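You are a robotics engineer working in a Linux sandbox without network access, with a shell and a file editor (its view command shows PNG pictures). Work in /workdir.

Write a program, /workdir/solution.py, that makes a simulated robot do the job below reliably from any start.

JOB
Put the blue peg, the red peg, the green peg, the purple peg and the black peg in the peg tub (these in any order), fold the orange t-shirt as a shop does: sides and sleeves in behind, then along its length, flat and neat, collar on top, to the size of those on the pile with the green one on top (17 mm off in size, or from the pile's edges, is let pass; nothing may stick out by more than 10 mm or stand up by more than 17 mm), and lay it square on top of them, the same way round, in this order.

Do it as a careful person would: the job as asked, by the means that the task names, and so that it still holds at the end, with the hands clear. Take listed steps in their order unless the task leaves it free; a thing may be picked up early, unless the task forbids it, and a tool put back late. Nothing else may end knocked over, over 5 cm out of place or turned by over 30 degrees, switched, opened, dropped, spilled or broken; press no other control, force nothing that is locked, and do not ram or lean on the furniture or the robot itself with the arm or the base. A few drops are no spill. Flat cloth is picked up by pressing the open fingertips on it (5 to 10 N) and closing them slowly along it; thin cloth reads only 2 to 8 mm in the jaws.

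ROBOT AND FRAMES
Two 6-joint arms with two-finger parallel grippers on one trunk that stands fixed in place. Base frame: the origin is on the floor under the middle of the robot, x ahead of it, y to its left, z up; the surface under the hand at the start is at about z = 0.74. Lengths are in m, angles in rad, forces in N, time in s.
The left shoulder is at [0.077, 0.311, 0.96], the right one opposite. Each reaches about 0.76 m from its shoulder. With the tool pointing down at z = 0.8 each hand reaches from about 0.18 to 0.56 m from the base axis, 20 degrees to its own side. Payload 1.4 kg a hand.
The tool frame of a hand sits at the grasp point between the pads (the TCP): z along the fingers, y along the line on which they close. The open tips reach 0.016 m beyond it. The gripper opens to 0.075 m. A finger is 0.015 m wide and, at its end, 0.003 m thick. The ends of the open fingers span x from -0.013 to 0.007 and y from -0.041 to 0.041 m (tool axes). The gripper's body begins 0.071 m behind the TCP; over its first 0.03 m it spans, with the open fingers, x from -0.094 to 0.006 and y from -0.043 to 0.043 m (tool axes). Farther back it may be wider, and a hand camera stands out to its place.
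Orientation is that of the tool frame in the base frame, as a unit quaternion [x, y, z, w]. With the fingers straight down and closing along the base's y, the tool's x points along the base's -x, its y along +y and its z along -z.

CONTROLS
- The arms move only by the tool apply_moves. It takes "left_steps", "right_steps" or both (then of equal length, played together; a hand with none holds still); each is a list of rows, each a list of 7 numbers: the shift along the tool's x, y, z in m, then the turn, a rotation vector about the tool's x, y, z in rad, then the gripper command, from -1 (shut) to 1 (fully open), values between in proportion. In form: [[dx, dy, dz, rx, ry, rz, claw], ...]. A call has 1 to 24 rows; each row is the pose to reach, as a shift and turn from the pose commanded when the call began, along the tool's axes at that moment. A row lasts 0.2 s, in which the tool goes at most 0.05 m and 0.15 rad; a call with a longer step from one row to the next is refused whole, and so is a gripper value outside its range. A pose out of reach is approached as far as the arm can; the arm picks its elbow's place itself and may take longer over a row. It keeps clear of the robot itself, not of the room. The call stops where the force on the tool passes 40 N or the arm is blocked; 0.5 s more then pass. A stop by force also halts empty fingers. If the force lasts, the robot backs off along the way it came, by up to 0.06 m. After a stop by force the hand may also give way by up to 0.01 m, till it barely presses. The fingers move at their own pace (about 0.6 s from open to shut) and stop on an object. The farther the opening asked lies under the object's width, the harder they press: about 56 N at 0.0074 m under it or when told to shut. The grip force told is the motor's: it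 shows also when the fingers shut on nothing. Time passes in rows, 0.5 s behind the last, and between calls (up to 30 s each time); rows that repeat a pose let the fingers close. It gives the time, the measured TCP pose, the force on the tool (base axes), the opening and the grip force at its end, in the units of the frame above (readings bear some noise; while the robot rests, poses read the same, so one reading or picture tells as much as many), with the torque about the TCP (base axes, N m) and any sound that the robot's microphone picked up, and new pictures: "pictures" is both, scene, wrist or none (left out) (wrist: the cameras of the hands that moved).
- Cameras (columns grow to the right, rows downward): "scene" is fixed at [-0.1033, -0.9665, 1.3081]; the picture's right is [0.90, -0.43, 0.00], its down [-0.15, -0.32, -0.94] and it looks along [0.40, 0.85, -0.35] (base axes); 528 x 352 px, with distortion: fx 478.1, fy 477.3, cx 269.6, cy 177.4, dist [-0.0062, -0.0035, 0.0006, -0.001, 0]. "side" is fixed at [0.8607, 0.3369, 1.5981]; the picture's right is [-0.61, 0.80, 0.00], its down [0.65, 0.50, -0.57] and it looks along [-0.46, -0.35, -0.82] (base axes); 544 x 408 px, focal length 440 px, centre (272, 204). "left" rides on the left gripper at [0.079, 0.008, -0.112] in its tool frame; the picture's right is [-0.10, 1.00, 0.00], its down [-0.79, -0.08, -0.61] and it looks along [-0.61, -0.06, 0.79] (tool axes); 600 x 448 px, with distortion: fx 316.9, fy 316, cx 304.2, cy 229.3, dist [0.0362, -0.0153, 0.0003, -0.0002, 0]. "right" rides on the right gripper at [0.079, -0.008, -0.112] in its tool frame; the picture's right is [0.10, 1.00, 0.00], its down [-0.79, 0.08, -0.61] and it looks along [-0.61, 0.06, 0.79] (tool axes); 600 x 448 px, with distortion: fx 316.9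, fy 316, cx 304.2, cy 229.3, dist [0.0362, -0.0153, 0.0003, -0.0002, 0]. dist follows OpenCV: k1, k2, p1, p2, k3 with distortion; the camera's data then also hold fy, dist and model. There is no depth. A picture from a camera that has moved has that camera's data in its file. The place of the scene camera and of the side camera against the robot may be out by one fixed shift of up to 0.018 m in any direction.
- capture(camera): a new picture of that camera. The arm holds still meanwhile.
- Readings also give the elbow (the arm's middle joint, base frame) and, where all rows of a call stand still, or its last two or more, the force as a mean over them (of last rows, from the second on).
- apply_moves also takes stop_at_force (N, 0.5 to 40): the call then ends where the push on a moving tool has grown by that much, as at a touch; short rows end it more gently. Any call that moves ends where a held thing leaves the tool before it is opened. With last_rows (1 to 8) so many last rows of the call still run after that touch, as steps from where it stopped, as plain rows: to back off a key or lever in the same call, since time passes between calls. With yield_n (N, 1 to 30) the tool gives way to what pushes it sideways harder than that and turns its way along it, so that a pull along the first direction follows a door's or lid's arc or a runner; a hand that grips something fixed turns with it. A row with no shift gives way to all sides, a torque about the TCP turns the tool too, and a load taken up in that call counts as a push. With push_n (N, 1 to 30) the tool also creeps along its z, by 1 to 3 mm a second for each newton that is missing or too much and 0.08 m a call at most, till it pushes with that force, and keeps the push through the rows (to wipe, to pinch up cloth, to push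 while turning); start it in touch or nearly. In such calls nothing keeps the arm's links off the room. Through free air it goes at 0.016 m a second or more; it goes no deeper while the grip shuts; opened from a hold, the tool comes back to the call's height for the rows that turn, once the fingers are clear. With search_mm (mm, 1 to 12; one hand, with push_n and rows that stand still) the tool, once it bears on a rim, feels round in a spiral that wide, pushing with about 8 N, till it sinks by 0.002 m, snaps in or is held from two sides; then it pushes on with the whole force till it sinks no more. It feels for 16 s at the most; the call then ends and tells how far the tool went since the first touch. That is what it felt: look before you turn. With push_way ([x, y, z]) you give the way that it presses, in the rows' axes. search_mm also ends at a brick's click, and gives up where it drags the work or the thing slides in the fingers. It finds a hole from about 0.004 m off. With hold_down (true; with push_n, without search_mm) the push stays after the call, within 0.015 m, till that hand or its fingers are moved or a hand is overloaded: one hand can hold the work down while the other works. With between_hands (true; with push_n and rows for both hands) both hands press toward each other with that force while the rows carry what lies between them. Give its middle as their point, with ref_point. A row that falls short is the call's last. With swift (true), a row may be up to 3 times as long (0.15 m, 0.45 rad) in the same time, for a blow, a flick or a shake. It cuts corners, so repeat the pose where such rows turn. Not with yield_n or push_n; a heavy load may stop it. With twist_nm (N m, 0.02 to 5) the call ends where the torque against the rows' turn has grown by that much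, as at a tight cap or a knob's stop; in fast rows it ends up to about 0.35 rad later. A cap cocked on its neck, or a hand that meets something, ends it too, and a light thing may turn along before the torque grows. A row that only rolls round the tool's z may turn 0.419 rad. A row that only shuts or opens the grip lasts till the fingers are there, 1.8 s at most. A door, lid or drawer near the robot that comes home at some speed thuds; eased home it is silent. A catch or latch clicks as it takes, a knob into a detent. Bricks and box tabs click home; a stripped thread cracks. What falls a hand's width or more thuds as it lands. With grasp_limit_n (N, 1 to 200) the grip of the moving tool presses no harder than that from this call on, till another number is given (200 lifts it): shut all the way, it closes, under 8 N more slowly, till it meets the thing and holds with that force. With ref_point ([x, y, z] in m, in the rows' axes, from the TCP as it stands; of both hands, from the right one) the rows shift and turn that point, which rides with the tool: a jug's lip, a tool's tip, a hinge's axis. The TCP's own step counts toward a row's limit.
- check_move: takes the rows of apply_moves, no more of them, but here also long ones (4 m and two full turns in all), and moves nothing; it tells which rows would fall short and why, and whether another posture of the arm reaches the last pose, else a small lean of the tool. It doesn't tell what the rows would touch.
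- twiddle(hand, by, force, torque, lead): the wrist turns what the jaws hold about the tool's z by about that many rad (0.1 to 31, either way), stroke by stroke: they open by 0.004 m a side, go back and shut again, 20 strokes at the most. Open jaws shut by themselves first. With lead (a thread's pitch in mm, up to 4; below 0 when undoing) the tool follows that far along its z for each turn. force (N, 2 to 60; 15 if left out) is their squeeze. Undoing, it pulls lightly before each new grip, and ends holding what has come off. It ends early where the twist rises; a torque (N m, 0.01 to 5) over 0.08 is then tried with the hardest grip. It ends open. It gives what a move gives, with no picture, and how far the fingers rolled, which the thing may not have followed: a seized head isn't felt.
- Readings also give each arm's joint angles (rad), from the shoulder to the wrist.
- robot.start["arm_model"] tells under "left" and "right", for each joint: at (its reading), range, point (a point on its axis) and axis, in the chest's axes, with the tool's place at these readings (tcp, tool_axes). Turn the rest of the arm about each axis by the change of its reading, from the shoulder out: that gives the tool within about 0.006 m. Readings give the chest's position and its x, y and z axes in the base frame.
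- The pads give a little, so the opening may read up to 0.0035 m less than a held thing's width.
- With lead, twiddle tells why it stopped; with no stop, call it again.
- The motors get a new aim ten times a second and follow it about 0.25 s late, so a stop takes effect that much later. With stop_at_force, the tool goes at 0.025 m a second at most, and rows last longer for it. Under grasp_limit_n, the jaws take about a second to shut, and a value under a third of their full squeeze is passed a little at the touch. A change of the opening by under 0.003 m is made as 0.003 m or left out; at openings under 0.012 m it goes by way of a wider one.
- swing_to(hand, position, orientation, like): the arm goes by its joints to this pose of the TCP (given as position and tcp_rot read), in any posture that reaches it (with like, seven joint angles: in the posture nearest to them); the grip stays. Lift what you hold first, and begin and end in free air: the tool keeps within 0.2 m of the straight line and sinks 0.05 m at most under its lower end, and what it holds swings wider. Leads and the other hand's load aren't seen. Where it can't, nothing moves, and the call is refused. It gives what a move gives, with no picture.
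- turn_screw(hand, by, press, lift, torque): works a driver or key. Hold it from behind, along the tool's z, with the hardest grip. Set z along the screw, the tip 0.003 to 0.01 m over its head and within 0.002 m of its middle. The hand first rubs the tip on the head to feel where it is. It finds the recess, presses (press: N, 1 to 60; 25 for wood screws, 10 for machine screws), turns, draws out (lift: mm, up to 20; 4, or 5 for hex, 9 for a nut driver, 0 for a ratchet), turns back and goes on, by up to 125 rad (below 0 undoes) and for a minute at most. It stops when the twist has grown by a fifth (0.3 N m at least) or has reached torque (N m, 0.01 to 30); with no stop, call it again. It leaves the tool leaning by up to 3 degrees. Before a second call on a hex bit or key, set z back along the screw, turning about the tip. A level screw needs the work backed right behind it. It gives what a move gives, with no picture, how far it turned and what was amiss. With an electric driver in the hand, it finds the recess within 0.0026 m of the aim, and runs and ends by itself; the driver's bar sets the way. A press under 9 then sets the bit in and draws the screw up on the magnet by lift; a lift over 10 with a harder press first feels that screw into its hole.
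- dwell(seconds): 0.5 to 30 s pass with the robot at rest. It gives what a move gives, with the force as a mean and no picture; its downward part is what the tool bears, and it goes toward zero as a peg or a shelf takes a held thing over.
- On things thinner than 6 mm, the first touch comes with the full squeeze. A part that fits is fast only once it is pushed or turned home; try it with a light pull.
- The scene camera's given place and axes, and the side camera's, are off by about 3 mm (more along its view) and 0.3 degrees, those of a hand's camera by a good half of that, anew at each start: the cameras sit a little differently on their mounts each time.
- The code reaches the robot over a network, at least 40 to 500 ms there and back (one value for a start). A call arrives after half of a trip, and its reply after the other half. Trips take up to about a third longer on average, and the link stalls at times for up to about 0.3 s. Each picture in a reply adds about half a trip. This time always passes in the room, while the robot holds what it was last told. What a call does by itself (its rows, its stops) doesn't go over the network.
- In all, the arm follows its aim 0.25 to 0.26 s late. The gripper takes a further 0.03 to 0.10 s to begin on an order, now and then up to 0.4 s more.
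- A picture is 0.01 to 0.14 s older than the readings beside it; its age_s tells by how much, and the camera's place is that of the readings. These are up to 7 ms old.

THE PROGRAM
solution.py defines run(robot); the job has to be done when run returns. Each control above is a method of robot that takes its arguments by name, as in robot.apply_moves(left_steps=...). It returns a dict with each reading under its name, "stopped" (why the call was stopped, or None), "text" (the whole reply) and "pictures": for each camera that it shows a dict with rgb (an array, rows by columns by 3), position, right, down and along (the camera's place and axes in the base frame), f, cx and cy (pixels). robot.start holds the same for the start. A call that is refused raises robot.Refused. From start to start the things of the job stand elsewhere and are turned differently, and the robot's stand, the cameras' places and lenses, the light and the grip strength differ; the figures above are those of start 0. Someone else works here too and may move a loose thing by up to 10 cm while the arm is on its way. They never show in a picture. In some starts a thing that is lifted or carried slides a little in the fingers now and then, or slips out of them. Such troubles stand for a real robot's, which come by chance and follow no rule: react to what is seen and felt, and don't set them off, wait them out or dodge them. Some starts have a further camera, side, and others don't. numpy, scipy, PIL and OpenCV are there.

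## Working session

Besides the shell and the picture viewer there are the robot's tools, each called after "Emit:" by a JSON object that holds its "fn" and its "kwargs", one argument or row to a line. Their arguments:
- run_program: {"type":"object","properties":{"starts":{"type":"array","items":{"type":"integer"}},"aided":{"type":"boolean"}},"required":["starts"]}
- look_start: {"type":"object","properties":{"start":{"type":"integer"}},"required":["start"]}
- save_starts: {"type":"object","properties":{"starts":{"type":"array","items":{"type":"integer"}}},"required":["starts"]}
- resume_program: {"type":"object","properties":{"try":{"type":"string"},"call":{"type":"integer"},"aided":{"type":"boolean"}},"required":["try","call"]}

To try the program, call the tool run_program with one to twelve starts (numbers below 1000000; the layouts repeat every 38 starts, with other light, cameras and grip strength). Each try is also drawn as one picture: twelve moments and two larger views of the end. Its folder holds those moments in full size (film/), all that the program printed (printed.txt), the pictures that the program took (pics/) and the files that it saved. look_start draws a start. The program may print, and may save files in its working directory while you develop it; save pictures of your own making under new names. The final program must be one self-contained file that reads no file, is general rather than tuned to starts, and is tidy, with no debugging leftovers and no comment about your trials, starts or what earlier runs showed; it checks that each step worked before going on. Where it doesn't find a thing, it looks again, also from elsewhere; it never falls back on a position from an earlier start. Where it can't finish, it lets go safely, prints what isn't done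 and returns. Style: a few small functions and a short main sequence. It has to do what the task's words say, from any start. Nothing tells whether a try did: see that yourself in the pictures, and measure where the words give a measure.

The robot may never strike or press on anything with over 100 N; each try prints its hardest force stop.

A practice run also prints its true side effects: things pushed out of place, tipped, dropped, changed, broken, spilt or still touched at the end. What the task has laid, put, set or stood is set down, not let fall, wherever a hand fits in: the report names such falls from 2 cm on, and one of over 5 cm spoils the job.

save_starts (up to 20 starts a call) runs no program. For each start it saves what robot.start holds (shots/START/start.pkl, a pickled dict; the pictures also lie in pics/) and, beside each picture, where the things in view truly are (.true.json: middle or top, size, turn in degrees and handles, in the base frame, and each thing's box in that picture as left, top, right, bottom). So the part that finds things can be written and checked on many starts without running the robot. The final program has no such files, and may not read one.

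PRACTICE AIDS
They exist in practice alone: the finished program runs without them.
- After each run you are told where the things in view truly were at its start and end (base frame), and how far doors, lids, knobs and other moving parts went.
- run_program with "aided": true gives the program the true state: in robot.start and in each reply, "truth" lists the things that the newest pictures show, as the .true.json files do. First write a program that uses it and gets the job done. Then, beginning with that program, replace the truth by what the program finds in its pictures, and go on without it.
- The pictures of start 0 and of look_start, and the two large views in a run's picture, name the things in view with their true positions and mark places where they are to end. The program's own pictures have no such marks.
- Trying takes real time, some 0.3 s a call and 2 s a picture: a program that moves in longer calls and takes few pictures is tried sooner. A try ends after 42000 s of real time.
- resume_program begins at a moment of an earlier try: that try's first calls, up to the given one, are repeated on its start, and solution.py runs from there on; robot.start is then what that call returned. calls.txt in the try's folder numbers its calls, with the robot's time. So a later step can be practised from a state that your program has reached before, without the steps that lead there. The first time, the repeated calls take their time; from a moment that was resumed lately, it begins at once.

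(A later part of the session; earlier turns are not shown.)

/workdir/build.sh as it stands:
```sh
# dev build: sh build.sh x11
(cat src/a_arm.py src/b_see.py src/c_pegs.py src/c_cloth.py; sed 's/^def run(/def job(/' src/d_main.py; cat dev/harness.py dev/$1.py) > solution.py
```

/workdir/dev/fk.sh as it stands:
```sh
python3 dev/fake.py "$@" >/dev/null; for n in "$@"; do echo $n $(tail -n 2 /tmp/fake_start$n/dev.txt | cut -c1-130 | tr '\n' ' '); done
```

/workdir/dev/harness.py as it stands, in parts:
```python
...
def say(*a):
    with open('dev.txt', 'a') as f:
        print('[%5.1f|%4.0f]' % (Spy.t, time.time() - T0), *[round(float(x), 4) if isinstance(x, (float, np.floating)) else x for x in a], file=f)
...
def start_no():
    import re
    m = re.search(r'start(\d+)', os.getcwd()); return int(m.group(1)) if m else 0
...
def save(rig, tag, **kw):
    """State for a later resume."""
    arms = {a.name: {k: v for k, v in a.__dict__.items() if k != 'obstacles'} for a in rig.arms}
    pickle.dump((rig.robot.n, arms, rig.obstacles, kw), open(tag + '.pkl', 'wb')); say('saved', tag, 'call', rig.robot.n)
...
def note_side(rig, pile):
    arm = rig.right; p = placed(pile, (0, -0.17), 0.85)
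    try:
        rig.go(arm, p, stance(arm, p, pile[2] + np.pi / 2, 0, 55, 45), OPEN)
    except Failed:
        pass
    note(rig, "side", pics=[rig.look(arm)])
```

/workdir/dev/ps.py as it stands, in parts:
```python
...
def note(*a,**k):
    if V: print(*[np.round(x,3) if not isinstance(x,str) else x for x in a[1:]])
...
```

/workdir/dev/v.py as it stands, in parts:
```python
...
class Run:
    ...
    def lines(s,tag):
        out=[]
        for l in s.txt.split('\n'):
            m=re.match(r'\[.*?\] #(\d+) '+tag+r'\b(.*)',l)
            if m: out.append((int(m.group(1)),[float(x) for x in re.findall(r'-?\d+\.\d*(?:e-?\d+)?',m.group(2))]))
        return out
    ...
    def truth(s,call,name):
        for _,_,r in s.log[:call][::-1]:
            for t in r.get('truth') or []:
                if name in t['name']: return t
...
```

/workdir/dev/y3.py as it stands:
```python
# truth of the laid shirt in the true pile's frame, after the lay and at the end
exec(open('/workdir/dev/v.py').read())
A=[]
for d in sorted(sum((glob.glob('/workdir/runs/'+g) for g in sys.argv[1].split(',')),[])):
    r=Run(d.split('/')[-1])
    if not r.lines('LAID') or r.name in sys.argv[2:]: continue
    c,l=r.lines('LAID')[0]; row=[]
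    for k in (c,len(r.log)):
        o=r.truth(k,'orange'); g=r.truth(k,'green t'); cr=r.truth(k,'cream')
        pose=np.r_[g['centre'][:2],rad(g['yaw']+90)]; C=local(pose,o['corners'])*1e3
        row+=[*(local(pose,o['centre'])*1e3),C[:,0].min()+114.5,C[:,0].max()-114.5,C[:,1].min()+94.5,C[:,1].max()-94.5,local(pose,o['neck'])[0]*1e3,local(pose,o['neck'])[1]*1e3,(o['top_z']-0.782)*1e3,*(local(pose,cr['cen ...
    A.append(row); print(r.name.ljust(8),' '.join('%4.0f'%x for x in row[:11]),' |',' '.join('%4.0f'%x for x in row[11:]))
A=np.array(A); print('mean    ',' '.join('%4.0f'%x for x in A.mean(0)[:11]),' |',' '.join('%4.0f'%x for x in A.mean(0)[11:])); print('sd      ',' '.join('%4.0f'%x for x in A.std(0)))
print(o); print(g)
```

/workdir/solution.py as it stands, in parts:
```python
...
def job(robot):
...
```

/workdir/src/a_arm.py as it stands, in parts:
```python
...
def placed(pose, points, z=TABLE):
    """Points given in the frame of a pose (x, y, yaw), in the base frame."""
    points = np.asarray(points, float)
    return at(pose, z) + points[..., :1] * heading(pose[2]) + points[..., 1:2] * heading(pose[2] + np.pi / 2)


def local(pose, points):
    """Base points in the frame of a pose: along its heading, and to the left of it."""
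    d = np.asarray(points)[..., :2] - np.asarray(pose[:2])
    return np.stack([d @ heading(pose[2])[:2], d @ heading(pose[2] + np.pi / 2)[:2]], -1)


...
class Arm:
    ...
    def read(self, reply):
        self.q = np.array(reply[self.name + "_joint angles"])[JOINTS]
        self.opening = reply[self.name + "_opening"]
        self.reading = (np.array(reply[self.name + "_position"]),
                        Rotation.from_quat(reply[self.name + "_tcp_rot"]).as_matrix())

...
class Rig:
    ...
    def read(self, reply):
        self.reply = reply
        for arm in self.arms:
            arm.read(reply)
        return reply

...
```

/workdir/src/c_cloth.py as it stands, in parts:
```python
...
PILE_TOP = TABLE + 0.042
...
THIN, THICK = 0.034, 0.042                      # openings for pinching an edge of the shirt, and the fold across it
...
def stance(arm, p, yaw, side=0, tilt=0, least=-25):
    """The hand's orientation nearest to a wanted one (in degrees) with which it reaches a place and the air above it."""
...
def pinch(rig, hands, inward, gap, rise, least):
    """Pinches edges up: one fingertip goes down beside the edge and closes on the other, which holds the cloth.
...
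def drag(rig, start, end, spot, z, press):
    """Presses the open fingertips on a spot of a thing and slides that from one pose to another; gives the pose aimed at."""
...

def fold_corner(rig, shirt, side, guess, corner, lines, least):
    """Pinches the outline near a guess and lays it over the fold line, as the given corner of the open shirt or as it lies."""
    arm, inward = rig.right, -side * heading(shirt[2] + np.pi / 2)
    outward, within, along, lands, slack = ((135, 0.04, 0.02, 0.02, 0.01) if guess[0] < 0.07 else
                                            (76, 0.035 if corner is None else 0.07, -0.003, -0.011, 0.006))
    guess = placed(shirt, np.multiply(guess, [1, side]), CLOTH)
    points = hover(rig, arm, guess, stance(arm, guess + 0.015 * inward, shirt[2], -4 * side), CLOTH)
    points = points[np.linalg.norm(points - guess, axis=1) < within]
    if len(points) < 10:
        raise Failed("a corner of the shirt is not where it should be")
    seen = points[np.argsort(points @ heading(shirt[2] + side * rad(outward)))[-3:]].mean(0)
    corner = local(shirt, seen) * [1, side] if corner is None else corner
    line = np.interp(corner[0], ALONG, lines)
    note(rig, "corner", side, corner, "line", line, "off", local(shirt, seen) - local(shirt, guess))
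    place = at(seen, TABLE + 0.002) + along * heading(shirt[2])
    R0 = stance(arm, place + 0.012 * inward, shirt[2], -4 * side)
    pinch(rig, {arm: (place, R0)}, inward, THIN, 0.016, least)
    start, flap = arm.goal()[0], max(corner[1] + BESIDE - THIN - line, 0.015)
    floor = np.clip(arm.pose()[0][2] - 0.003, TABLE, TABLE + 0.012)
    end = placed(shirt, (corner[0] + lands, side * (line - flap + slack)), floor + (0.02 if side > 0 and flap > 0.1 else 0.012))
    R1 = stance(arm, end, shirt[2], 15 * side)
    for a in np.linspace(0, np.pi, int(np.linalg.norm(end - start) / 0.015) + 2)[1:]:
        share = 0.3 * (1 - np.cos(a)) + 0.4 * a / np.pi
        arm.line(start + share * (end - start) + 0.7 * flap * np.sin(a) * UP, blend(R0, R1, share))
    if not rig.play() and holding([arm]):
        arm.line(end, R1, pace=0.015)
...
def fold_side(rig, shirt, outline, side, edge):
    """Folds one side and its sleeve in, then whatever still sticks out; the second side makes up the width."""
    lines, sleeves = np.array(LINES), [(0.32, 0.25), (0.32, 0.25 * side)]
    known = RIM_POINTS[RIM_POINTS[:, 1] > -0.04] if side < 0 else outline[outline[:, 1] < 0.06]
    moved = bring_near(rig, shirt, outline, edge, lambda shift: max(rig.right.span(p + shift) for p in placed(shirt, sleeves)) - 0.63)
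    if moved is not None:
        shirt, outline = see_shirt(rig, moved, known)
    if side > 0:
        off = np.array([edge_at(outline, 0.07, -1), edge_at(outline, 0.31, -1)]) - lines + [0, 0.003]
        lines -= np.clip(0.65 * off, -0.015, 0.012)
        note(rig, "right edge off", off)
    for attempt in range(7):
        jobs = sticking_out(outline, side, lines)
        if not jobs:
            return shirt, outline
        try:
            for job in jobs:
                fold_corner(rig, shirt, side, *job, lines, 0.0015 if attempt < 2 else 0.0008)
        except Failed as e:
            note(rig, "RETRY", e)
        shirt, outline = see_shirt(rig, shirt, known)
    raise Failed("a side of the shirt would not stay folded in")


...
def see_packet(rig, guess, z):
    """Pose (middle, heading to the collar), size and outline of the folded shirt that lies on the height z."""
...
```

```bash
cd /workdir; python3 - <<'E'
def sub(f, a, b, n=1):
    s=open(f).read(); assert s.count(a)==n, (f,a,s.count(a)); open(f,'w').write(s.replace(a,b))
C='src/c_cloth.py'
sub(C,'def fold_corner(rig, shirt, side, guess, corner, lines, least):','def fold_corner(rig, shirt, side, guess, corner, lines, attempt):')
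sub(C,'''    R0 = stance(arm, place + 0.012 * inward, shirt[2], -4 * side)
    pinch(rig, {arm: (place, R0)}, inward, THIN, 0.016, least)
''','''    R0 = stance(arm, place + 0.012 * inward, shirt[2], -4 * side, (0, 0, -8, 8)[attempt % 4])
    pinch(rig, {arm: (place, R0)}, inward, THIN, 0.016, 0.0015 if attempt < 2 else 0.0008)
''')
sub(C,'fold_corner(rig, shirt, side, *job, lines, 0.0015 if attempt < 2 else 0.0008)','fold_corner(rig, shirt, side, *job, lines, attempt)')
E
sh build.sh x11; (timeout 560 sh dev/fk.sh $(seq 0 18) > /tmp/f1.txt 2>&1 &) ; timeout 560 sh dev/fk.sh $(seq 19 37) > /tmp/f2.txt 2>&1; sleep 15; cat /tmp/f1.txt /tmp/f2.txt | cut -c1-200
```

```text
0 [664.8| 16] #359 home [-0.0087 0.0139] 1.7979 [669.6| 16] FINISHED
1 [576.2| 29] #303 home [-0.0031 0.0108] 6.072 [581.4| 30] FINISHED
2 [550.8| 43] #296 home [-0.0099 0.0146] -1.5475 [555.2| 43] FINISHED
3 [566.2| 55] #300 home [-0.0038 -0.0143] -4.6209 [569.8| 55] FINISHED
4 [557.0| 67] #302 home [ 0.0087 -0.0149] 1.4999 [560.2| 67] FINISHED
5 [548.0| 79] #291 home [-0.003 0.0112] 3.2775 [552.4| 79] FINISHED
6 [599.8| 93] #330 home [-0.0095 0.0196] 5.1265 [604.6| 93] FINISHED
7 [572.0| 106] #304 home [-0.0035 0.0168] -0.8163 [575.6| 106] FINISHED
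8 [576.2| 120] #308 home [-0.0155 0.025 ] 6.4078 [581.4| 120] FINISHED
9 [ 90.2| 124] #49 NOT DONE ['put the pegs in the tub', 'fold the t-shirt', 'lay it square on the pile'] the peg tub was not found [ 93.2| 124] FINISHED
10 [571.2| 138] #309 home [-0.0075 0.0162] -2.5661 [574.4| 138] FINISHED
11 [732.0| 157] #396 home [-0.0115 -0.0042] 4.2922 [736.4| 157] FINISHED
12 [572.2| 170] #305 home [-0.0018 -0.0068] -5.204 [576.2| 170] FINISHED
13 [545.4| 183] #301 home [-0.0038 0.0129] -2.1498 [549.0| 183] FINISHED
14 [554.2| 195] #297 home [0.0002 0.0192] -0.0427 [557.4| 195] FINISHED
15 [556.0| 209] #301 home [-0.0041 0.0082] -3.7185 [559.6| 209] FINISHED
16 [576.8| 222] #308 home [-0.0176 0.0008] -6.404 [579.6| 222] FINISHED
17 [693.8| 241] #376 home [-0.0135 0.0174] 3.607 [698.2| 241] FINISHED
18 [623.6| 257] #336 home [0.0106 0.0164] -1.42 [628.0| 257] FINISHED
19 [666.0| 16] #364 home [0.0025 0.0114] 1.6329 [669.6| 16] FINISHED
20 [560.2| 29] #304 home [-0.0058 -0.0045] -1.019 [564.2| 29] FINISHED
21 [558.8| 42] #294 home [ 0.0045 -0.0079] 5.3536 [563.2| 42] FINISHED
22 [551.6| 55] #297 home [-0.0149 0.0128] -1.9853 [554.8| 55] FINISHED
23 [655.6| 70] #355 home [-0.0062 0.0014] 1.3325 [660.4| 70] FINISHED
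24 [673.2| 84] #357 home [0.0095 0.004 ] 4.3528 [677.6| 84] FINISHED
25 [616.6| 99] #329 home [ 0.0058 -0.0021] -0.9151 [619.8| 99] FINISHED
26 [608.8| 113] #338 home [-0.0016 0.0044] 0.0656 [613.2| 113] FINISHED
27 [571.4| 128] #312 home [0.002 0.0062] -2.4206 [575.4| 128] FINISHED
28 [621.2| 143] #338 home [0.0173 0.0156] 2.3099 [625.6| 143] FINISHED
29 [532.4| 156] #286 home [-0.0021 0.009 ] 9.7451 [536.8| 156] FINISHED
30 [622.6| 170] #338 home [-0.0003 0.0046] 0.4935 [627.0| 170] FINISHED
31 [603.2| 184] #326 home [0.0098 0.0134] -4.3768 [607.2| 184] FINISHED
32 [533.8| 197] #285 home [ 0.005 -0.0136] 0.8953 [538.2| 197] FINISHED
33 [535.6| 209] #293 home [0.0063 0.0035] 2.4012 [539.6| 209] FINISHED
34 [552.4| 222] #297 home [-0.0037 0.0189] 3.2752 [557.0| 222] FINISHED
35 [648.0| 238] #343 home [-0.0116 0.0009] 2.9422 [652.4| 238] FINISHED
36 [579.6| 252] #311 home [-0.0081 0.0089] -1.8356 [584.0| 252] FINISHED
37 [589.0| 267] #317 home [-0.006 -0.0013] 1.3212 [592.6| 267] FINISHED
```

```bash
cd /workdir; cat /tmp/fake_start9/dev.txt | cut -c1-200; grep -h -o '"name": "[^"]*"' shots/9/pics/*.true.json | sort | uniq -c; ls runs | grep -E "start(9|47|85|123|161|199|237)$"; grep -c "" src/c_cloth.py; grep -n "attempt % 4" src/c_cloth.py
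```

```text
[581.4| 120] Wed Dec 30 22:18:00 2026
[ 24.6| 122] #14 found right [ 0.3846 -0.3295 -0.0211] err 0.1451 offs [ 0.0369  0.0669  0.3833 -0.318   0.06    0.0594] [-0.      0.0002  0.    ] [ 0.     -0.     -0.0003]
[ 46.4| 123] #26 found left [ 0.3845 -0.3279 -0.0186] err 0.158 offs [ 0.004   0.0755  0.1138 -0.0008  0.076   0.0987] [-0.0005 -0.0002  0.0001] [ 0.     -0.     -0.0002]
[ 90.2| 124] #49 NOT DONE ['put the pegs in the tub', 'fold the t-shirt', 'lay it square on the pile'] the peg tub was not found
[ 93.2| 124] FINISHED
      4 "name": "black peg"
      4 "name": "blue peg"
      4 "name": "green peg"
      4 "name": "orange t-shirt"
      4 "name": "purple peg"
      4 "name": "red peg"
005_start9
007_start9
019_start123
022_start199
607
280:    R0 = stance(arm, place + 0.012 * inward, shirt[2], -4 * side, (0, 0, -8, 8)[attempt % 4])
```

```bash
cd /workdir; ls; ls old dev; ls runs | sed 's/_start.*//' | uniq -c | tr '\n' ' '; for f in dev/x[0-9]*.py; do echo "== $f: $(wc -l < $f)"; head -c 300 $f | head -5; done 2>/dev/null | cut -c1-160 | head -120
```

```text
build.sh
dev
old
pics
runs
shots
solution.py
src
start0
dev:
a.png
b.png
b1.py
b2.py
b3.py
b4.py
base.py
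c1.py
c2.py
c3.py
c4.py
c5.py
cal.pkl
cal.py
dry.py
e1.py
e2.py
fake.py
fit.py
fk.sh
geo.py
h1.py
h2.py
h3.py
h4.py
h5.py
h6.py
h7.py
h8.py
h9.py
half.npy
hand_left.npy
hand_right.npy
harness.py
homes.pkl
kin.py
kin0.py
lay.py
ld.py
lib0.py
m.py
mont.py
o.png
p1.py
p10.py
p11.py
p11b.py
p12.py
p2.py
p3.py
p4.py
p5.py
p6.py
p7.py
p8.py
p9.py
plot.py
ps.py
q1.py
q2.py
q3.py
q4.py
q5.py
r1.py
r2.py
r3.py
r4.py
r5.py
r6.py
r7.py
r8.py
r9.py
replay.py
scene0.png
side0.png
side1.png
src_007
t1.py
t2.py
t3.py
t4.py
t5.py
t6.py
t7.py
t8.py
v.py
v1.py
v2.py
v3.py
v4.py
v5.py
v6.py
v7.py
w1.py
w2.py
x1.py
x10.py
x11.py
x12.py
x2.py
x3.py
x4.py
x5.py
x6.py
x7.py
x8.py
x9.py
x_common.py
y1.py
y10.py
y11.py
y12.py
y13.py
y2.py
y2b.py
y3.py
y4.py
y5.py
y6.py
y7.py
y8.py
y9.py

old:
016
017
019
020
022
a_arm.py
b_see.py
c_cloth.py
c_pegs.py
      1 003       1 004       6 005       9 006      12 007      12 008       1 009       1 010       1 011       1 012      12 013       1 014       1 015      12 016      12 017       1 018      12 019      12 020      12 021      12 022 == dev/x1.py: 40

def fold(rig, arm, sh, edge, gap, out=0.004, side=0.0, tag='', line=-0.092, peak=0.7):
    s = np.sign(edge[1]); u = edge[0]
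    p = placed(sh, (u, edge[1] - s * (gap / 2 - out)))
    free = abs(edge[1]) - abs(line) - (gap - out)
== dev/x10.py: 18

ORDER = [1, 35, 21, 33, 11, 34, 27, 0, 17, 24, 10, 25]
def experiment(robot):
    say(time.ctime())
    if start_no() >= 1000: return
== dev/x11.py: 5

def experiment(robot):
    say(time.ctime())
    job(robot)
    say('FINISHED')
== dev/x12.py: 23

def experiment(robot):
    say(time.ctime())
    rig = Rig(robot)
    rig.park(rig.left)
== dev/x2.py: 21

V = {
    6: {}, 13: dict(shut='one'), 26: dict(shut='ease', lpeak=0.07), 16: dict(shut='limit', ptilt=45, pgap=0.05),
    22: dict(follow=1.0, lpeak=0.15), 12: dict(dip=0, out=-0.004, gap=0.034, lay=0, ptilt=10), 27: dict(press=1.5, lay=30, llay=30),
    10: dict(gap=0.04, out=0.008, follow=1.0, l== dev/x3.py: 22

def probe(rig):
    arm=rig.left; rig.go(arm,np.array([0.34,0.12,0.86]),pointing(0))
    for yaw,tilt,z,y in ((0,0,0.745,0.3),(0,0,0.745,0.1),(0,-15,0.745,0.1),(-90,0,0.745,0.0),(-90,20,0.745,0.0),(-60,0,0.8,0.0),(-90,0,0.86,0.0),(0,0,0.93,0.1),
        R=pointin== dev/x4.py: 15

import re
def experiment(robot):
    rig=Rig(robot); arm=rig.left; rig.park(rig.right); rig.go(arm,np.array([0.36,0.12,0.9]),pointing(0))
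    out=[]
== dev/x5.py: 19

VAR = {0: {}, 1: dict(cgap=0.04), 2: dict(cgap=0.07), 3: dict(cside=15)}
ORDER = [1, 35, 21, 33, 11, 34, 27, 0, 17, 24, 10, 25]
def experiment(robot):
    k = ORDER.index(start_no() % 38) if start_no() % 38 in ORDER else 0
== dev/x6.py: 14

def experiment(robot):
    rig = Rig(robot); sides={rig.left:1,rig.right:-1}
    for strip in ((0.245,-0.23,0.0),(0.31,-0.2,0.08),(0.25,-0.12,-0.08)):
        rig.park(rig.left); rig.park(rig.right)
== dev/x7.py: 65

def shove(rig, start, end, offset, z, yaw, press, pace=0.012):
    """Presses the open fingertips on a thing and slides it from one pose to another."""
    arm = rig.right
    count = int(max(np.linalg.norm(end[:2] - start[:2]) / pace, abs(end[2] - start[2]) / 0.08)) + 2
== dev/x8.py: 29

def experiment(robot):
    rig = Rig(robot); arm = rig.right
    A, RA = np.array([0.4, -0.3, 0.9]), pointing(0, rad(10))
    def back(tag):
== dev/x9.py: 36

def probe(rig, pile):
    out = []
    for arm in (rig.right, rig.left):
        p = placed(pile, (-0.09, arm.side * 0.07), PILE_TOP + 0.035)
```

```bash
cd /workdir; cat dev/v.py; cat dev/v3.py; cat dev/y2b.py; grep -h "LAID\|saved laid" runs/022*/dev.txt | cut -c1-140
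```

```text
"""Helpers: load a run with its calibration; ortho views."""
import re
exec(open('/workdir/src/a_arm.py').read()+open('/workdir/src/b_see.py').read())
exec(open('/workdir/dev/ld.py').read())
class Run:
    def __init__(s,name):
        s.d=glob.glob('/workdir/runs/'+name)[-1]; s.name=s.d.split('/')[-1].replace('start','')
        s.st,s.arms,s.pics,s.log=load_run(s.d); s.txt=open(s.d+'/dev.txt').read()
        f=glob.glob(s.d+'/strip.pkl')+glob.glob(s.d+'/found.pkl')
        if f:
            A=pickle.load(open(f[0],'rb'))[1]
            for h,a in s.arms.items(): a.errors,a.shift=A[h]['errors'],A[h]['shift']
    def lines(s,tag):
        out=[]
        for l in s.txt.split('\n'):
            m=re.match(r'\[.*?\] #(\d+) '+tag+r'\b(.*)',l)
            if m: out.append((int(m.group(1)),[float(x) for x in re.findall(r'-?\d+\.\d*(?:e-?\d+)?',m.group(2))]))
        return out
    def pic(s,call,hand='right'):
        return [p for p in s.pics if p.call<=call and p.arm.name==hand][-1]
    def truth(s,call,name):
        for _,_,r in s.log[:call][::-1]:
            for t in r.get('truth') or []:
                if name in t['name']: return t
def view(pic,pose,z,half=(0.16,0.14),res=0.001,box=None):
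    U,V=np.meshgrid(np.arange(half[0],-half[0],-res),np.arange(half[1],-half[1],-res),indexing='ij')
    Gd=placed(pose,np.stack([U,V],-1),z); hid=pic.hidden; pic.__dict__['hidden']=np.zeros_like(hid)
    im=np.nan_to_num(np.dstack([pic.sample(pic.colour[...,k],Gd) for k in (2,1,0)])*215).clip(0,255).astype(np.uint8); pic.__dict__['hidden']=hid
    if box is not None:
        for g,col in ((0,(255,0,0)),(0.01,(0,0,255))):
            cv2.rectangle(im,(int((half[1]-box[1]/2-g)/res),int((half[0]-box[0]/2-g)/res)),(int((half[1]+box[1]/2+g)/res),int((half[0]+box[0]/2+g)/res)),col,1)
    return im
exec(open('/workdir/dev/v.py').read())
F=[];L=[]
for d in sorted(glob.glob('/workdir/runs/'+sys.argv[1])):
    r=Run(d.split('/')[-1]); laid=r.lines('LAID')
    if not laid: continue
    pile=[v for c,v in r.lines('pile') if c<laid[0][0]][-1][:3]
    F+=[view(r.pic(laid[0][0]),pile,0.797,box=(0.229,0.189),res=0.0008,half=(0.145,0.125))]; L+=[r.name+' %.3f'%r.truth(laid[0][0],'orange')['top_z']]
mont(F,5,'/workdir/dev/a.png',1,L)
# does the last carry's view predict the laid outline?
exec(open('/workdir/dev/v.py').read())
PILE_TOP=0.782
A=[];N=[]
def med(v): return np.median(v) if len(v)>2 else np.nan
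def scan(p,pile,s,name,us,z):
    V=np.arange(0.04,0.14,0.001); Gd=placed(pile,np.stack(np.meshgrid(us,s*V,indexing='ij'),-1),z)
    hid=p.hidden; p.__dict__['hidden']=np.zeros_like(hid)
    M=p.sample(p.mask(name),Gd); p.__dict__['hidden']=hid
    out=[V[np.nonzero(m>0.5)[0].max()] for m in M if (m>0.5).any()]
    return med(out)
for d in sorted(sum((glob.glob('/workdir/runs/'+g) for g in sys.argv[1].split(',')),[])):
    r=Run(d.split('/')[-1])
    if not r.lines('LAID') or r.name in sys.argv[2:]: continue
    c,l=r.lines('LAID')[0]; pile=np.array([v for k,v in r.lines('pile') if k<c][-1][:3])
    ks=[k for k,v in r.lines('carried') if k<c]; row=[]
    pic=r.pic(c); O=local(pile,pic.ground(max(pic.blobs('orange',4000),key=len),0.794))
    def e(u,s): return scan(pic,pile,s,'orange',u+np.arange(-0.012,0.013,0.004),0.794)
    far=(e(0.07,1)-e(0.07,-1))/2; near=(e(-0.075,1)-e(-0.075,-1))/2
    lo,hi=np.percentile(O,[1,99],axis=0)
    row=[far,near,(lo[1]+hi[1])/2,(lo[0]+hi[0])/2,lo[0]+0.1145,hi[0]-0.1145]
    o=r.truth(c,'orange'); g=r.truth(c,'green t'); P=np.r_[g['centre'][:2],rad(g['yaw']+90)]; C=local(P,o['corners']); C=C[C[:,0].argsort()]
    row+=[local(P,o['neck'])[1],C[2:,1].mean(),C[:2,1].mean(),local(P,o['centre'])[1],local(pile,g['centre'])[1],wrap(P[2]-pile[2])*0.1]
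    for back in (0,):
        k=ks[-1-2*back]+1; m={}
        for h,s in(('left',1),('right',-1)):
            p=r.pic(k,h)
            m[h]=np.array([scan(p,pile,s,'orange',np.arange(0.05,0.09,0.004),0.788),scan(p,pile,s,'orange',np.arange(0.0,0.04,0.004),0.788),scan(p,pile,s,'orange',np.arange(-0.05,-0.02,0.004),0.788),scan(p,pile,s,'green',np.arange(-0.09,-0.03,0.004),0.765),scan(p,pile,s,'green',np.arange(-0.02,0.04,0.004),0.765)])
        row+=[*((m['left']-m['right'])/2)]
    A.append(np.array(row)*1e3); N.append(r.name)
A=np.array(A); T='FAR NEAR V U LO HI NV TF TN TC pv prot far mid near g g2'.split()
print('        ',' '.join(t.rjust(5) for t in T))
for n,a in zip(N,A): print(n.ljust(8),' '.join('%5.0f'%x for x in a))
print('mean    ',' '.join('%5.1f'%x for x in np.nanmean(A,0))); print('sd      ',' '.join('%5.1f'%x for x in np.nanstd(A,0)))
A=np.where(np.isnan(A),np.nanmean(A,0),A)
pickle.dump((A,T,N),open('/tmp/A11.pkl','wb'))
[516.3|4685] #302 LAID [-0.0009  0.0013] -1.1316 [0.2435 0.189 ]
[516.3|4685] saved laid call 302
[569.8|5642] #295 LAID [-0.0016  0.0079] 7.7109 [0.2265 0.196 ]
[569.8|5642] saved laid call 295
[680.9|6177] #326 LAID [-0.0138  0.006 ] -1.4631 [0.2322 0.1838]
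[680.9|6177] saved laid call 326
[594.6|5304] #316 LAID [ 0.0007 -0.0002] -1.0334 [0.2376 0.2042]
[594.6|5304] saved laid call 316
[505.3|4716] #296 LAID [ 0.0024 -0.0072] -1.5648 [0.2291 0.1945]
[505.3|4716] saved laid call 296
[569.8|5112] #336 LAID [-0.0031  0.0083] -0.4034 [0.2268 0.1991]
[569.8|5112] saved laid call 336
[544.0|5275] #312 LAID [-0.0227  0.0045] 0.2012 [0.2135 0.1795]
[544.0|5275] saved laid call 312
[576.4|5490] #306 LAID [-0.0009  0.0036] -4.4699 [0.2375 0.2029]
[576.4|5490] saved laid call 306
[485.0|4670] #296 LAID [-0.0041  0.008 ] 4.4353 [0.2347 0.1798]
[485.0|4670] saved laid call 296
[517.2|5075] #293 LAID [-0.0071 -0.0038] -2.6056 [0.2299 0.1893]
[517.2|5075] saved laid call 293
[502.0|5043] #303 LAID [-0.0069  0.0087] 3.8381 [0.2391 0.1902]
[502.0|5043] saved laid call 303
```

```bash
cd /workdir; python3 dev/v3.py '022*'; cat dev/x7.py | cut -c1-170; python3 - <<'E'
exec(open('/workdir/dev/v.py').read())
r=Run('022_start195'); c=r.lines('LAID')[0][0]
print(r.truth(c,'orange')); print(r.truth(c,'green t')); print(r.truth(c,'cream'))
E
```

```text
def shove(rig, start, end, offset, z, yaw, press, pace=0.012):
    """Presses the open fingertips on a thing and slides it from one pose to another."""
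    arm = rig.right
    count = int(max(np.linalg.norm(end[:2] - start[:2]) / pace, abs(end[2] - start[2]) / 0.08)) + 2
    poses = np.linspace(start, end, count)
    far = max(placed(start, offset, z), placed(end, offset, z), key=arm.span)
    R = stance(arm, far, yaw) if abs(end[2] - start[2]) < 1 else pointing(yaw)
    touch(rig, {arm: (placed(start, offset, z), R)}, OPEN, press)
    for pose in poses[1:]:
        arm.step(placed(pose, offset, z), rot((pose[2] - start[2]) * UP) @ R, press=press)
    arm.stay(press=press * 0.9); rig.play(); note(rig, 'shoved', arm=arm, snap=True)
    arm.line(arm.goal()[0] + 0.05 * UP); rig.play()

def flip_onto(rig, packet, size, pile):
    ahead, sides = heading(packet[2]), {rig.left: 1, rig.right: -1}
    yaw0 = packet[2] + np.pi
    half = size[1] / 2 - 0.022
    def facing(arm, p, yaw, lean):
        return stance(arm, p, yaw - sides[arm] * np.pi / 2, sides[arm] * lean, 25, 25)
    hands = {}
    for arm, side in sides.items():
        guess = placed(packet, (-size[0] / 2, -side * half), CLOTH)
        R = facing(arm, guess + 0.015 * ahead, yaw0, -4)
        seen = outermost(hover(rig, arm, guess + 0.015 * ahead + 0.01 * UP, R), guess, -ahead, 0.03, TABLE + 0.008)
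        hands[arm] = placed(packet, (local(packet, seen)[0], -side * half)), R
        note(rig, 'fold seen', local(packet, seen))
    say('pinched', pinch(rig, hands, ahead, P['fgap'], 0.008))
    hang = size[0] - (P['fgap'] - 0.008) + 0.005
    def carry(pose, u, z, lean, pace=0.02):
        ends = {arm: placed(pose, (u, side * half), z) for arm, side in sides.items()}
        together({arm: (p, facing(arm, p, wrap(pose[2]), lean)) for arm, p in ends.items()}, pace)
    back = np.r_[packet[:2], yaw0]
    carry(back, size[0] / 2 - 0.035, TABLE + 0.05, -5, 0.012)
    carry(back, 0.02, PILE_TOP + hang + 0.03, 10)
    rig.play()
    for arm in sides: note(rig, 'lifted', arm=arm, snap=True)
    u0, u1 = size[0] / 2 - 0.01, size[0] / 2 - hang
    carry(pile, u0, PILE_TOP + hang + 0.03, 20, 0.015)
    for arm in sides: arm.stay(2)
    carry(pile, u0 - 0.01, PILE_TOP + hang - 0.015, 20, 0.015)
    rig.play()
    for arm in sides: note(rig, 'over', arm=arm, snap=True)
    carry(pile, u0 - 0.07, PILE_TOP + hang * 0.62, 20, 0.015)
    carry(pile, u1 + 0.03, PILE_TOP + 0.05, 25, 0.015)
    carry(pile, u1, PILE_TOP + 0.022, 25, 0.015)
    rig.settle(*sides, within=0.003)
    for arm in sides: note(rig, 'down', arm=arm, snap=True)
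    let_go(rig, sides, -heading(pile[2]), 0.025, 0.04)
    rig.park(rig.left)

def experiment(robot):
    P.update(fgap=0.045)
    rig, S = restore(robot, '013_start35', 'packet'); packet, size, pile = S['packet'], S['size'], S['pile']
    goal = np.array([0.41, -0.02, -np.pi])
    shove(rig, packet, goal, (0, 0), TABLE + 0.015, packet[2] + rad(116), 5.0)
    packet, size = see_packet(rig, np.r_[goal[:2], 0], TABLE); packet[2] += np.pi
    home, work = pile.copy(), np.array([0.42, -0.26, 0.0]); del rig.obstacles['pile']
    shove(rig, pile, work, (-0.02, 0.03), PILE_TOP, pile[2] - rad(20), 5.0)
    pile = find_pile(rig, [work]); save(rig, 'near', packet=packet, size=size, pile=pile, home=home)
    flip_onto(rig, packet, size, pile)
    see_packet(rig, pile, PILE_TOP); save(rig, 'laid', packet=packet, size=size, pile=pile, home=home)
    del rig.obstacles['pile']
    shove(rig, pile, home, (0, 0), PILE_TOP + 0.018, pile[2] - rad(20), 6.0)
    see_packet(rig, home, PILE_TOP)
{'name': 'orange t-shirt', 'centre': [0.382, -0.237, 0.795], 'corners': [[0.302, -0.332, 0.803], [0.493, -0.316, 0.802], [0.461, -0.127, 0.781], [0.273, -0.174, 0.799]], 'top_z': 0.814, 'own_corners': [[0.48, -0.166, 0.789], [0.505, -0.269, 0.79], [0.415, -0.174, 0.798], [0.416, -0.303, 0.797]], 'lies_open': 0.26, 'neck': [0.487, -0.226, 0.792]}
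{'name': 'folded green t-shirt', 'centre': [0.386, -0.244, 0.771], 'size': [0.189, 0.229, 0.021], 'yaw': -87.0, 'tilt': 0, 'foot_top_z': [0.761, 0.782]}
{'name': 'folded cream t-shirt', 'centre': [0.386, -0.24, 0.75], 'size': [0.189, 0.229, 0.021], 'yaw': -89.0, 'tilt': 0, 'foot_top_z': [0.738, 0.762]}
```

View /workdir/dev/a.png

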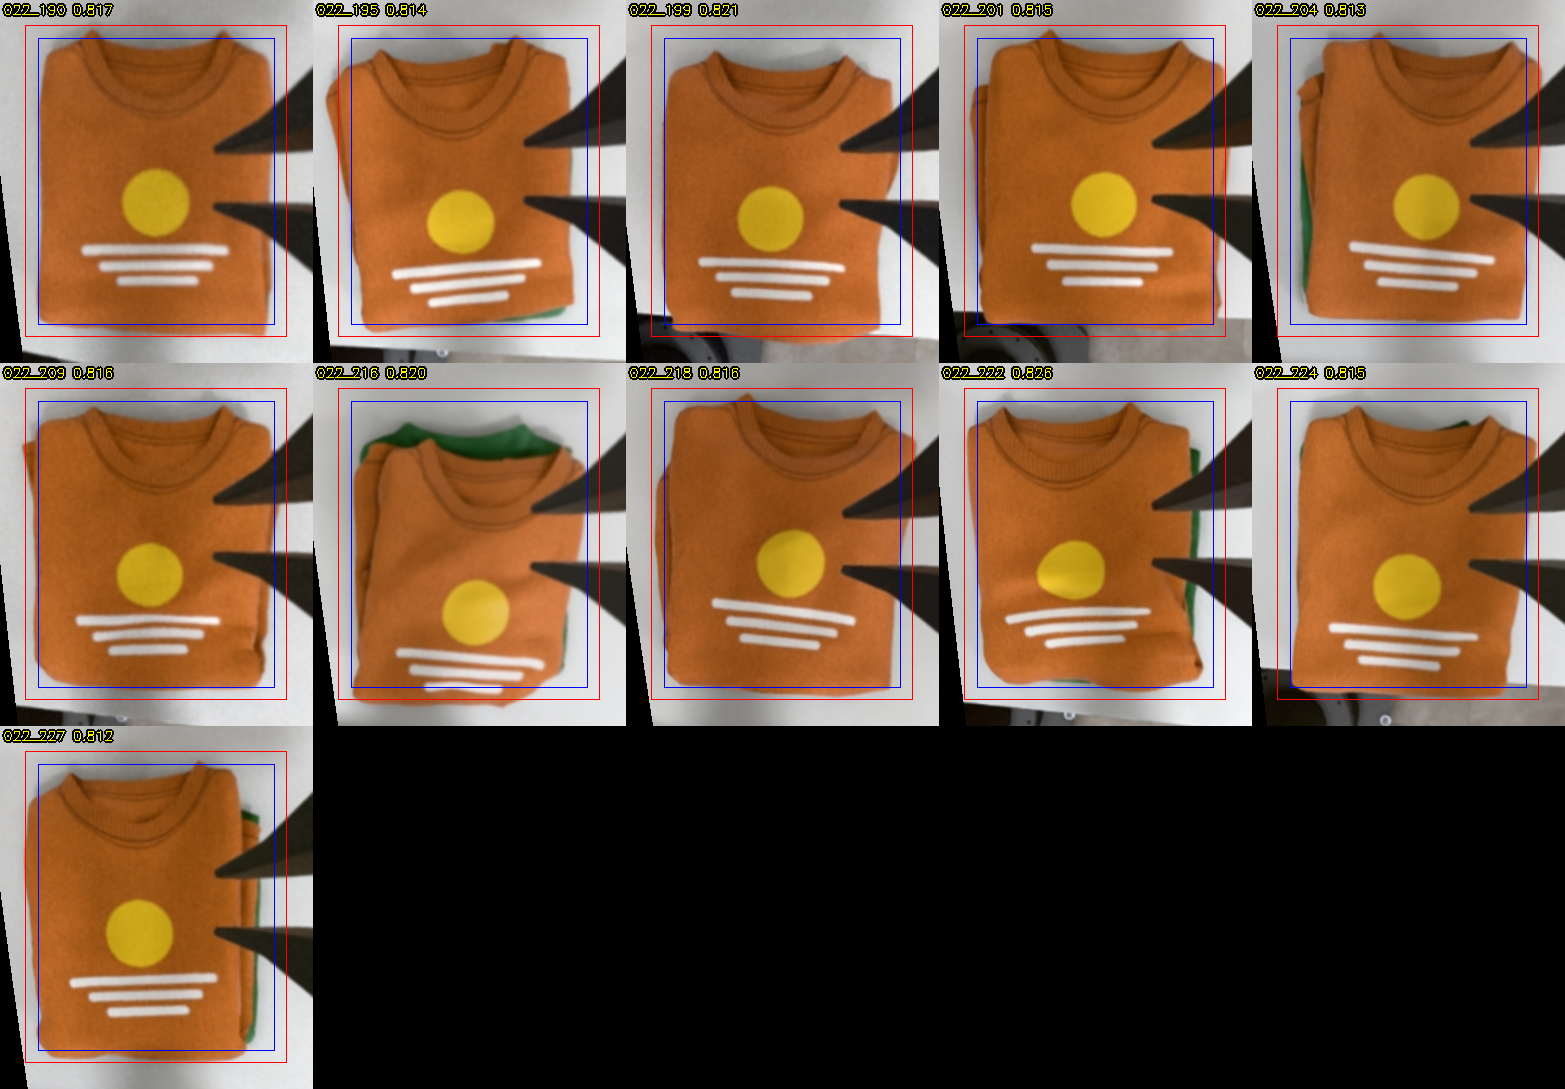

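```bash
cd /workdir; for v in 016 017 019; do echo == $v; sed -n '/^def stack/,$p' old/$v/c_cloth.py | tail -22 | cut -c1-150; done; python3 dev/y3.py '016*,017*,019*' 2>&1 | cut -c1-130 | head -40
```

```text
== 016
def stack(rig, packet, edge):
    """Brings the pile within reach of both hands, lays the folded shirt over onto it, and slides it back."""
    turned, near = work_places(rig, edge)
    packet = move_to(rig, lambda guess: see_packet(rig, guess, TABLE)[0], see_packet(rig, packet, TABLE)[0], turned, TABLE + 0.015, 0.02)
    home = pile = find_pile(rig, [rig.obstacles["pile"][0]])
    see, top = lambda guess: find_pile(rig, [guess, home]), PILE_TOP
    try:
        pile = move_to(rig, see, pile, near, top, 0.018)
        note(rig, "probe", probe(rig, pile))
        save(rig, "near", packet=packet, pile=pile, home=home)
        aim, z = np.r_[placed(pile, (0, 0.003))[:2], pile[2]], TABLE
        for attempt in range(3):
            packet, size = lay_on_pile(rig, packet, z, aim)
            see, top, z = lambda guess: see_packet(rig, guess, PILE_TOP)[0], PILE_TOP + 0.018, PILE_TOP
            u, v = np.abs(local(aim, packet))
            note(rig, "LAID", local(aim, packet), np.degrees(packet[2] - aim[2]), size)
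            if max(u, v + 0.1 * abs(packet[2] - aim[2])) < P.get("good", 0.008) + 0.002 * attempt:
                break
    finally:
        put_down(rig)
        rig.park(rig.left)
        move_to(rig, see, see(pile), home, top, 0.027)
== 017
def stack(rig, packet, edge):
    """Brings the pile within reach of both hands, lays the folded shirt over onto it, and pushes it back."""
    turned, near = work_places(rig, edge)
    packet = move_to(rig, lambda guess: see_packet(rig, guess, TABLE)[0], see_packet(rig, packet, TABLE)[0], turned, TABLE + 0.015, P["skew"])
    home = pile = find_pile(rig, [rig.obstacles["pile"][0]])
    see = lambda guess: find_pile(rig, [guess, home])
    try:
        pile = move_to(rig, see, pile, near, PILE_TOP, 0.25)
        save(rig, "near", packet=packet, pile=pile, home=home)
        lay_on_pile(rig, packet, pile)
        packet, size, _ = see_packet(rig, pile, PILE_TOP)
        note(rig, "LAID", local(pile, packet), np.degrees(packet[2] - pile[2]), size)
        save(rig, "laid", packet=packet, pile=pile, home=home)
        see = lambda guess: see_packet(rig, guess, PILE_TOP)[0]
    finally:
        put_down(rig)
        rig.park(rig.left)
        push_back(rig, see, pile, home)
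== 019
        pile = move_to(rig, see, pile, near, PILE_TOP - 0.003, 6.5)
        try:
            offsets = pile_offsets(rig, pile)
        except Failed:
            rig.park(rig.left)
            pile = move_to(rig, see, see(pile), near, PILE_TOP - 0.003, 6.5)
            offsets = pile_offsets(rig, pile)
        save(rig, "near", packet=packet, pile=pile, home=home)
        lay_on_pile(rig, packet, pile, offsets)
        covered = True
        packet, size, outline = see_packet(rig, pile, PILE_TOP)
        note(rig, "LAID", local(pile, packet), np.degrees(packet[2] - pile[2]), size)
        save(rig, "laid", packet=packet, pile=pile, home=home)
    finally:
        put_down(rig)
        rig.park(rig.left)
        end = push_back(rig, see, pile if covered else see(pile), home, edge)
    edges = np.abs(np.percentile(local(pile, placed(packet, outline)), [1, 99], axis=0)) - PACKET / 2
    if max(np.abs(edges).max(), np.abs(size - PACKET).max()) > 0.017:
        raise Failed(f"the shirt measures {np.round(size, 3)} m and lies up to {np.abs(edges).max():.3f} m off the pile's edges")
    if np.linalg.norm(end[:2] - home[:2]) > 0.05 or abs(end[2] - home[2]) > rad(30):
        raise Failed("the pile is not back in its place")
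016_38    -10   21   -9    7   20   25  123   45   36    0    3  |   30  -53   63   43  -43  -48  142  -49   53    0    3
016_39    -15    5   -8  -20    8   20   99   24   32   -1   -0  |   41 -230   43   50 -242 -217   92 -292   31   -1   -2
016_48    -26    9  -14  -21   11   12   92   13   33   -2    3  |  -69    9  -51  -74   -8   22   51    0   28  -11   -0
016_49    -21    4  -14  -10    6   10  110   14   34   -1   -3  | -116    6 -102 -106  -26   40  -91   73   46   -8    1
016_55    -17    4  -13  -16   -4    6  107    1   32   -2   -0  |  -11   -5   -8  -13  -13   -4  113  -10   42   -1    2
016_62    -13   14   17  -22    2   21  104    8   34   -1    2  |    3   -2   24  -11    0   13   95    1   46   -1    4
016_63    -33   -2  -21  -22  -10   -7   97   -4   33   -2   -1  |  -32   -6  -18  -25  -12  -10  100   -5   31   -4    1
016_65    -19    5  -16    1  -12   -5  119   -6   38   -2    2  |  -57    3  -56  -30  -35   18   70  -32   26   -4    7
016_71    -27    6   -8  -11   -5    7  107   -0   46   -1   -2  |  -53    1  -36  -46   -6   11   76    8   36  -21  -10
016_72    -21    2  -21  -10    3   12  106   17   33   -1    2  |  -71  -20  -55  -82  -34  -21   43  -25   32   -9   -2
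016_73    -10   11  -14   -3   -2   25  118   38   34   -1    1  |   -7    4  -12    4   -5   21  120   29   40   -2   -0
017_100    -4    2   10  -12    3    1  105    6   33    1    4  |   -3    1   10  -11    2    0  106    6   33   -0    1
017_101     9    3   18   -3    7   13  114   18   34   -2   -1  |    9    0   18   -4    3    9  116   14   34   -4    4
017_103    -2    5    9   -5   14   14  109   22   32   -2   -1  |   -4    1    6   -7    8   10  107   19   32   -2    8
017_109    -3   -2   11  -10    5  -15   91   -5   38   -1    3  |   -3   -3   11  -10    4  -16   93   -6   37   -8   -2
017_110     2    3   10    8    7   -6  110   10   38   -1    1  |    2    2   10    7    6   -6  109    9   38   -1   -1
017_111     4    5   11   -8   12   14  107   19   39   -1   -2  |    5    2   14   -7    9    9  109   15   39    2   12
017_77     -9   -3    7   -4   -2   -3  107   -9   31   -1    1  |   -9   -4    7   -4   -4   -5  107  -10   31   -5    6
017_86     -8   11   -1  -14   13    9  105   14   29    0    1  |   -9   10   -2  -16   12    9  106   13   29    2    5
017_87      8    1   19  -10  -13   12  116  -12   33   -2    2  |    8    1   19  -10  -13   12  116  -12   33   -2    2
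017_93      5    2   20  -13   -9    8  114   -5   35    1   -6  |    5    2   20  -12  -10    7  117   -7   34   -6   -4
017_97     -1   10    9   -6   17   21  105   39   35   -1   -1  |   -0   10    8   -7   18   20  107   36   35    1    5
019_116     4   -3   19   -1    7   -0  117   -2   31   -1    2  |    4   -7   19   -0    3   -4  117   -5   31    0    8
019_117    -1   -2   14  -21  -16   16  102   28   27    2    7  |   -2   -6   13  -22  -18   15  101   24   27   -6    8
019_118     5   -6   18   -2   -4   -4  112    1   31   -1    2  |    4   -9   15   -2   -6   -6  111   -0   31   -3    1
019_123    -6   -3   11  -22  -14   -0  103  -16   34    2    9  |   -7   -7   11  -24  -18   -3  103  -19   33    1   13
019_126    -7    3    7  -12    1    2  109    7   31    1    6  |   -6   -2   10   -7   -7   -6  111   -1   31   -4   12
019_127     3   -2   19   -3   -1  -14  113  -26   35   -1   -4  |    2   -4   15   -5   -1  -19  114  -25   35    2   12
019_130    -1   -2   11  -10    3  -10  105   -3   37   -1    3  |   -0   -7   11   -7   -5  -13  106  -11   37  -31   21
019_136    -2   -8   23    6  -14  -11  119  -20   41   -1    4  |   -3  -11   22    6  -17  -14  119  -23   41    1    7
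019_137   -19    1   -3  -28    6   -9   93    5   36    2    6  |  -21  -11   -7  -25   -5  -19   92   -2   37   -2  102
019_142   -12   -8    6  -17  -11  -15   99  -27   32    1    7  |  -12  -14    6  -16  -16  -21   99  -31   32   -7   17
mean       -8    3    4  -10    1    5  107    6   34   -1    1  |  -12  -11    1  -15  -15   -7   96  -10   35   -4    7
sd         11    6   13    9   10   12    8   18    4    1    3   30   41   31   30   43   41   39   56    6    7   18
{'name': 'orange t-shirt', 'centre': [0.384, -0.804, 0.794], 'corners': [[0.436, -0.941, 0.803], [0.513, -0.789, 0.792], [0.341, -
{'name': 'folded green t-shirt', 'centre': [0.401, -0.797, 0.771], 'size': [0.189, 0.229, 0.021], 'yaw': -118.0, 'tilt': 0, 'foot_
```

```bash
cd /workdir; cat > dev/z1.py <<'E'
# lateral offset of the hem from the neck: folded, turned, laid
exec(open('/workdir/dev/v.py').read())
A=[]
for d in sorted(sum((glob.glob('/workdir/runs/'+g) for g in sys.argv[1].split(',')),[])):
    r=Run(d.split('/')[-1])
    if not r.lines('LAID'): continue
    P=r.lines('packet'); c=r.lines('LAID')[0][0]; row=[]
    ks=[P[0],[p for p in P if p[0]<r.lines('deeper')[-1][0]][-1],[p for p in P if p[0]<=c][-1]]
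    for k,v in ks:
        o=r.truth(k,'orange'); pose=np.array(v[:3]); oc=local(pose,np.array(o['own_corners']))*1e3; n=local(pose,o['neck'])*1e3
        row+=[*(oc[:2].mean(0)-n),abs(oc[0,1]-oc[1,1]),oc[0,0]-oc[1,0]]
    b=r.lines('base')[0][1]
    A.append(row+[b[1]*1e3,np.degrees(b[2])]); print(r.name.ljust(8),' | '.join(' '.join('%4.0f'%x for x in A[-1][i:i+4]) for i in (0,4,8,12)))
A=np.array(A); print('mean    ',A.mean(0).round(1)); print('sd      ',A.std(0).round(1))
o=r.truth(5,'orange'); print(o)
E
python3 dev/z1.py '020*,021*,022*'
```

```text
020_158     1    7   62   -9 |   -0    5   61   -5 |  -26  -19   95  -27 |   12   -1
020_159     5   -1   40    0 |    3   -3   38    1 |  -14  -24   64   -7 |  -25   -5
020_160    10   14   50    0 |    9   14   49    1 |  -31  -26   69  -21 |  -13   -6
020_166    -1   20   18    5 |   -1   17   12    4 |  -31   -3   46  -15 |  -23    0
020_167     0   18   31    4 |   -3   19   31    7 |  -16    9  108   26 |  -25   -5
020_170     1    8   44    7 |   -2    7   42    9 |  -17   11   77    5 |    1    1
020_171   -22   26   74   -5 |  -19   26   73   -9 |  -46  -28  127  -15 |   11   -6
020_172     7    7   44  -10 |    6    7   44  -11 |  -14  -13   69   -6 |   -2   -3
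020_178    10   13   50   -7 |    9   13   48   -6 |   -9   19   90   22 |   -6   -5
020_181     6   25    7    8 |    8   24    6    7 |  -13   -8   61   19 |  -17   -3
020_183    -5    3   25   -6 |   -6    1   24   -4 |  -26    6   81   -2 |   -4    0
020_184    -9    8   42    8 |   -8    8   40   10 |  -23   -3   73   -0 |  -26   -3
022_190   -14    5   66   16 |  -15    5   67   16 |  -38    4   92   11 |  -19    2
022_195    18    2   45  -19 |   17    2   49  -19 |    7    7  106   -6 |  -18   -7
022_199     4    3   69    3 |    3    2   69   -1 |  -39   -2   99   -8 |   10   -0
022_201    -9    1   64    2 |   -9    1   65    4 |  -26   -1  157    2 |   -4    2
022_204     8   -1   38  -10 |    7   -1   37   -8 |  -12   16   96   -8 |   -5   -5
022_209     6    1   61    8 |    3    2   61   10 |  -17    5  148    5 |   -6    3
022_216    19   -3   28   -5 |   17   -4   27   -1 |    7   18   75    9 |  -26   -3
022_218    -4    4   60    2 |   -5    3   57    1 |  -44    3  113   -6 |   -6    0
022_222   -20   33  116   63 |  -21   34  119   63 |  -35  -34  110   46 |  -27   -2
022_224    13   15   62  -12 |   13   12   56  -13 |   -5    7   82    1 |    8   -2
022_227    -2   -4   62   12 |   -4   -3   59    7 |  -28  -12   92    9 |  -18   -1
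mean     [  1.    8.9  50.3   2.3   0.1   8.3  49.3   2.7 -21.5  -2.9  92.6   1.4  -9.9  -2.2]
sd       [10.6  9.9 22.  15.4 10.1  9.9 22.9 15.2 14.  14.9 26.3 15.9 12.6  2.8]
{'name': 'orange t-shirt', 'centre': [0.489, -0.18, 0.742], 'corners': [[0.257, -0.347, 0.742], [0.604, -0.433, 0.743], [0.603, 0.072, 0.743], [0.258, -0.014, 0.742]], 'top_z': 0.748, 'own_corners': [[0.257, -0.347, 0.742], [0.258, -0.014, 0.742], [0.603, 0.072, 0.743], [0.604, -0.433, 0.743]], 'lies_open': 1.0, 'neck': [0.692, -0.18, 0.742]}
```

```bash
cd /workdir; python3 - <<'E'
def sub(f, a, b, n=1):
    s=open(f).read(); assert s.count(a)==n, (f,a,s.count(a)); open(f,'w').write(s.replace(a,b))
C='src/c_cloth.py'
sub(C,'''        save(rig, "laid", packet=packet, pile=pile, home=home)
        note_side(rig, pile)
''','''        save(rig, "laid", packet=packet, pile=pile, home=home)
        packet, size, outline = nudge(rig, packet, pile)
''')
E
cat > dev/x13.py <<'E'

def nudge(rig, packet, pile):
    """Experiment: always slide the laid shirt, by at least 15 mm."""
    way = local(packet, pile)
    n = np.linalg.norm(way)
    goal = np.r_[placed(packet, way * max(1, 0.012 / n))[:2], pile[2]]
    press = (3.0, 5.0)[start_no() % 2]
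    say('NUDGE', way, local(packet, goal), np.degrees(goal[2] - packet[2]), press)
    drag(rig, packet, goal, 0.035 * way / n, PILE_TOP + 0.015, press)
    after = see_packet(rig, pile, PILE_TOP)
    note(rig, "NUDGED", local(pile, after[0]), np.degrees(after[0][2] - pile[2]), after[1], local(packet, after[0]))
    return after

def experiment(robot):
    say(time.ctime())
    job(robot)
    say('FINISHED')
E
sh build.sh x13; sh dev/fk.sh 1 36; grep -h "NUDGE\|NOT" /tmp/fake_start1/dev.txt; mkdir -p old/023; cp src/* old/023/
```

```text
1 [582.8| 14] #306 home [-0.0031 0.0108] 6.072 [588.0| 14] FINISHED
36 [586.8| 28] #314 home [-0.0081 0.0089] -1.8356 [591.2| 28] FINISHED
[486.2|  12] NUDGE [0.0009 0.0001] [0.0119 0.0018] 0.0106 5.0
[501.6|  13] #256 NUDGED [-0.0009 -0.0001] -0.0105 [0.2247 0.1862] [-0.  0.]
```

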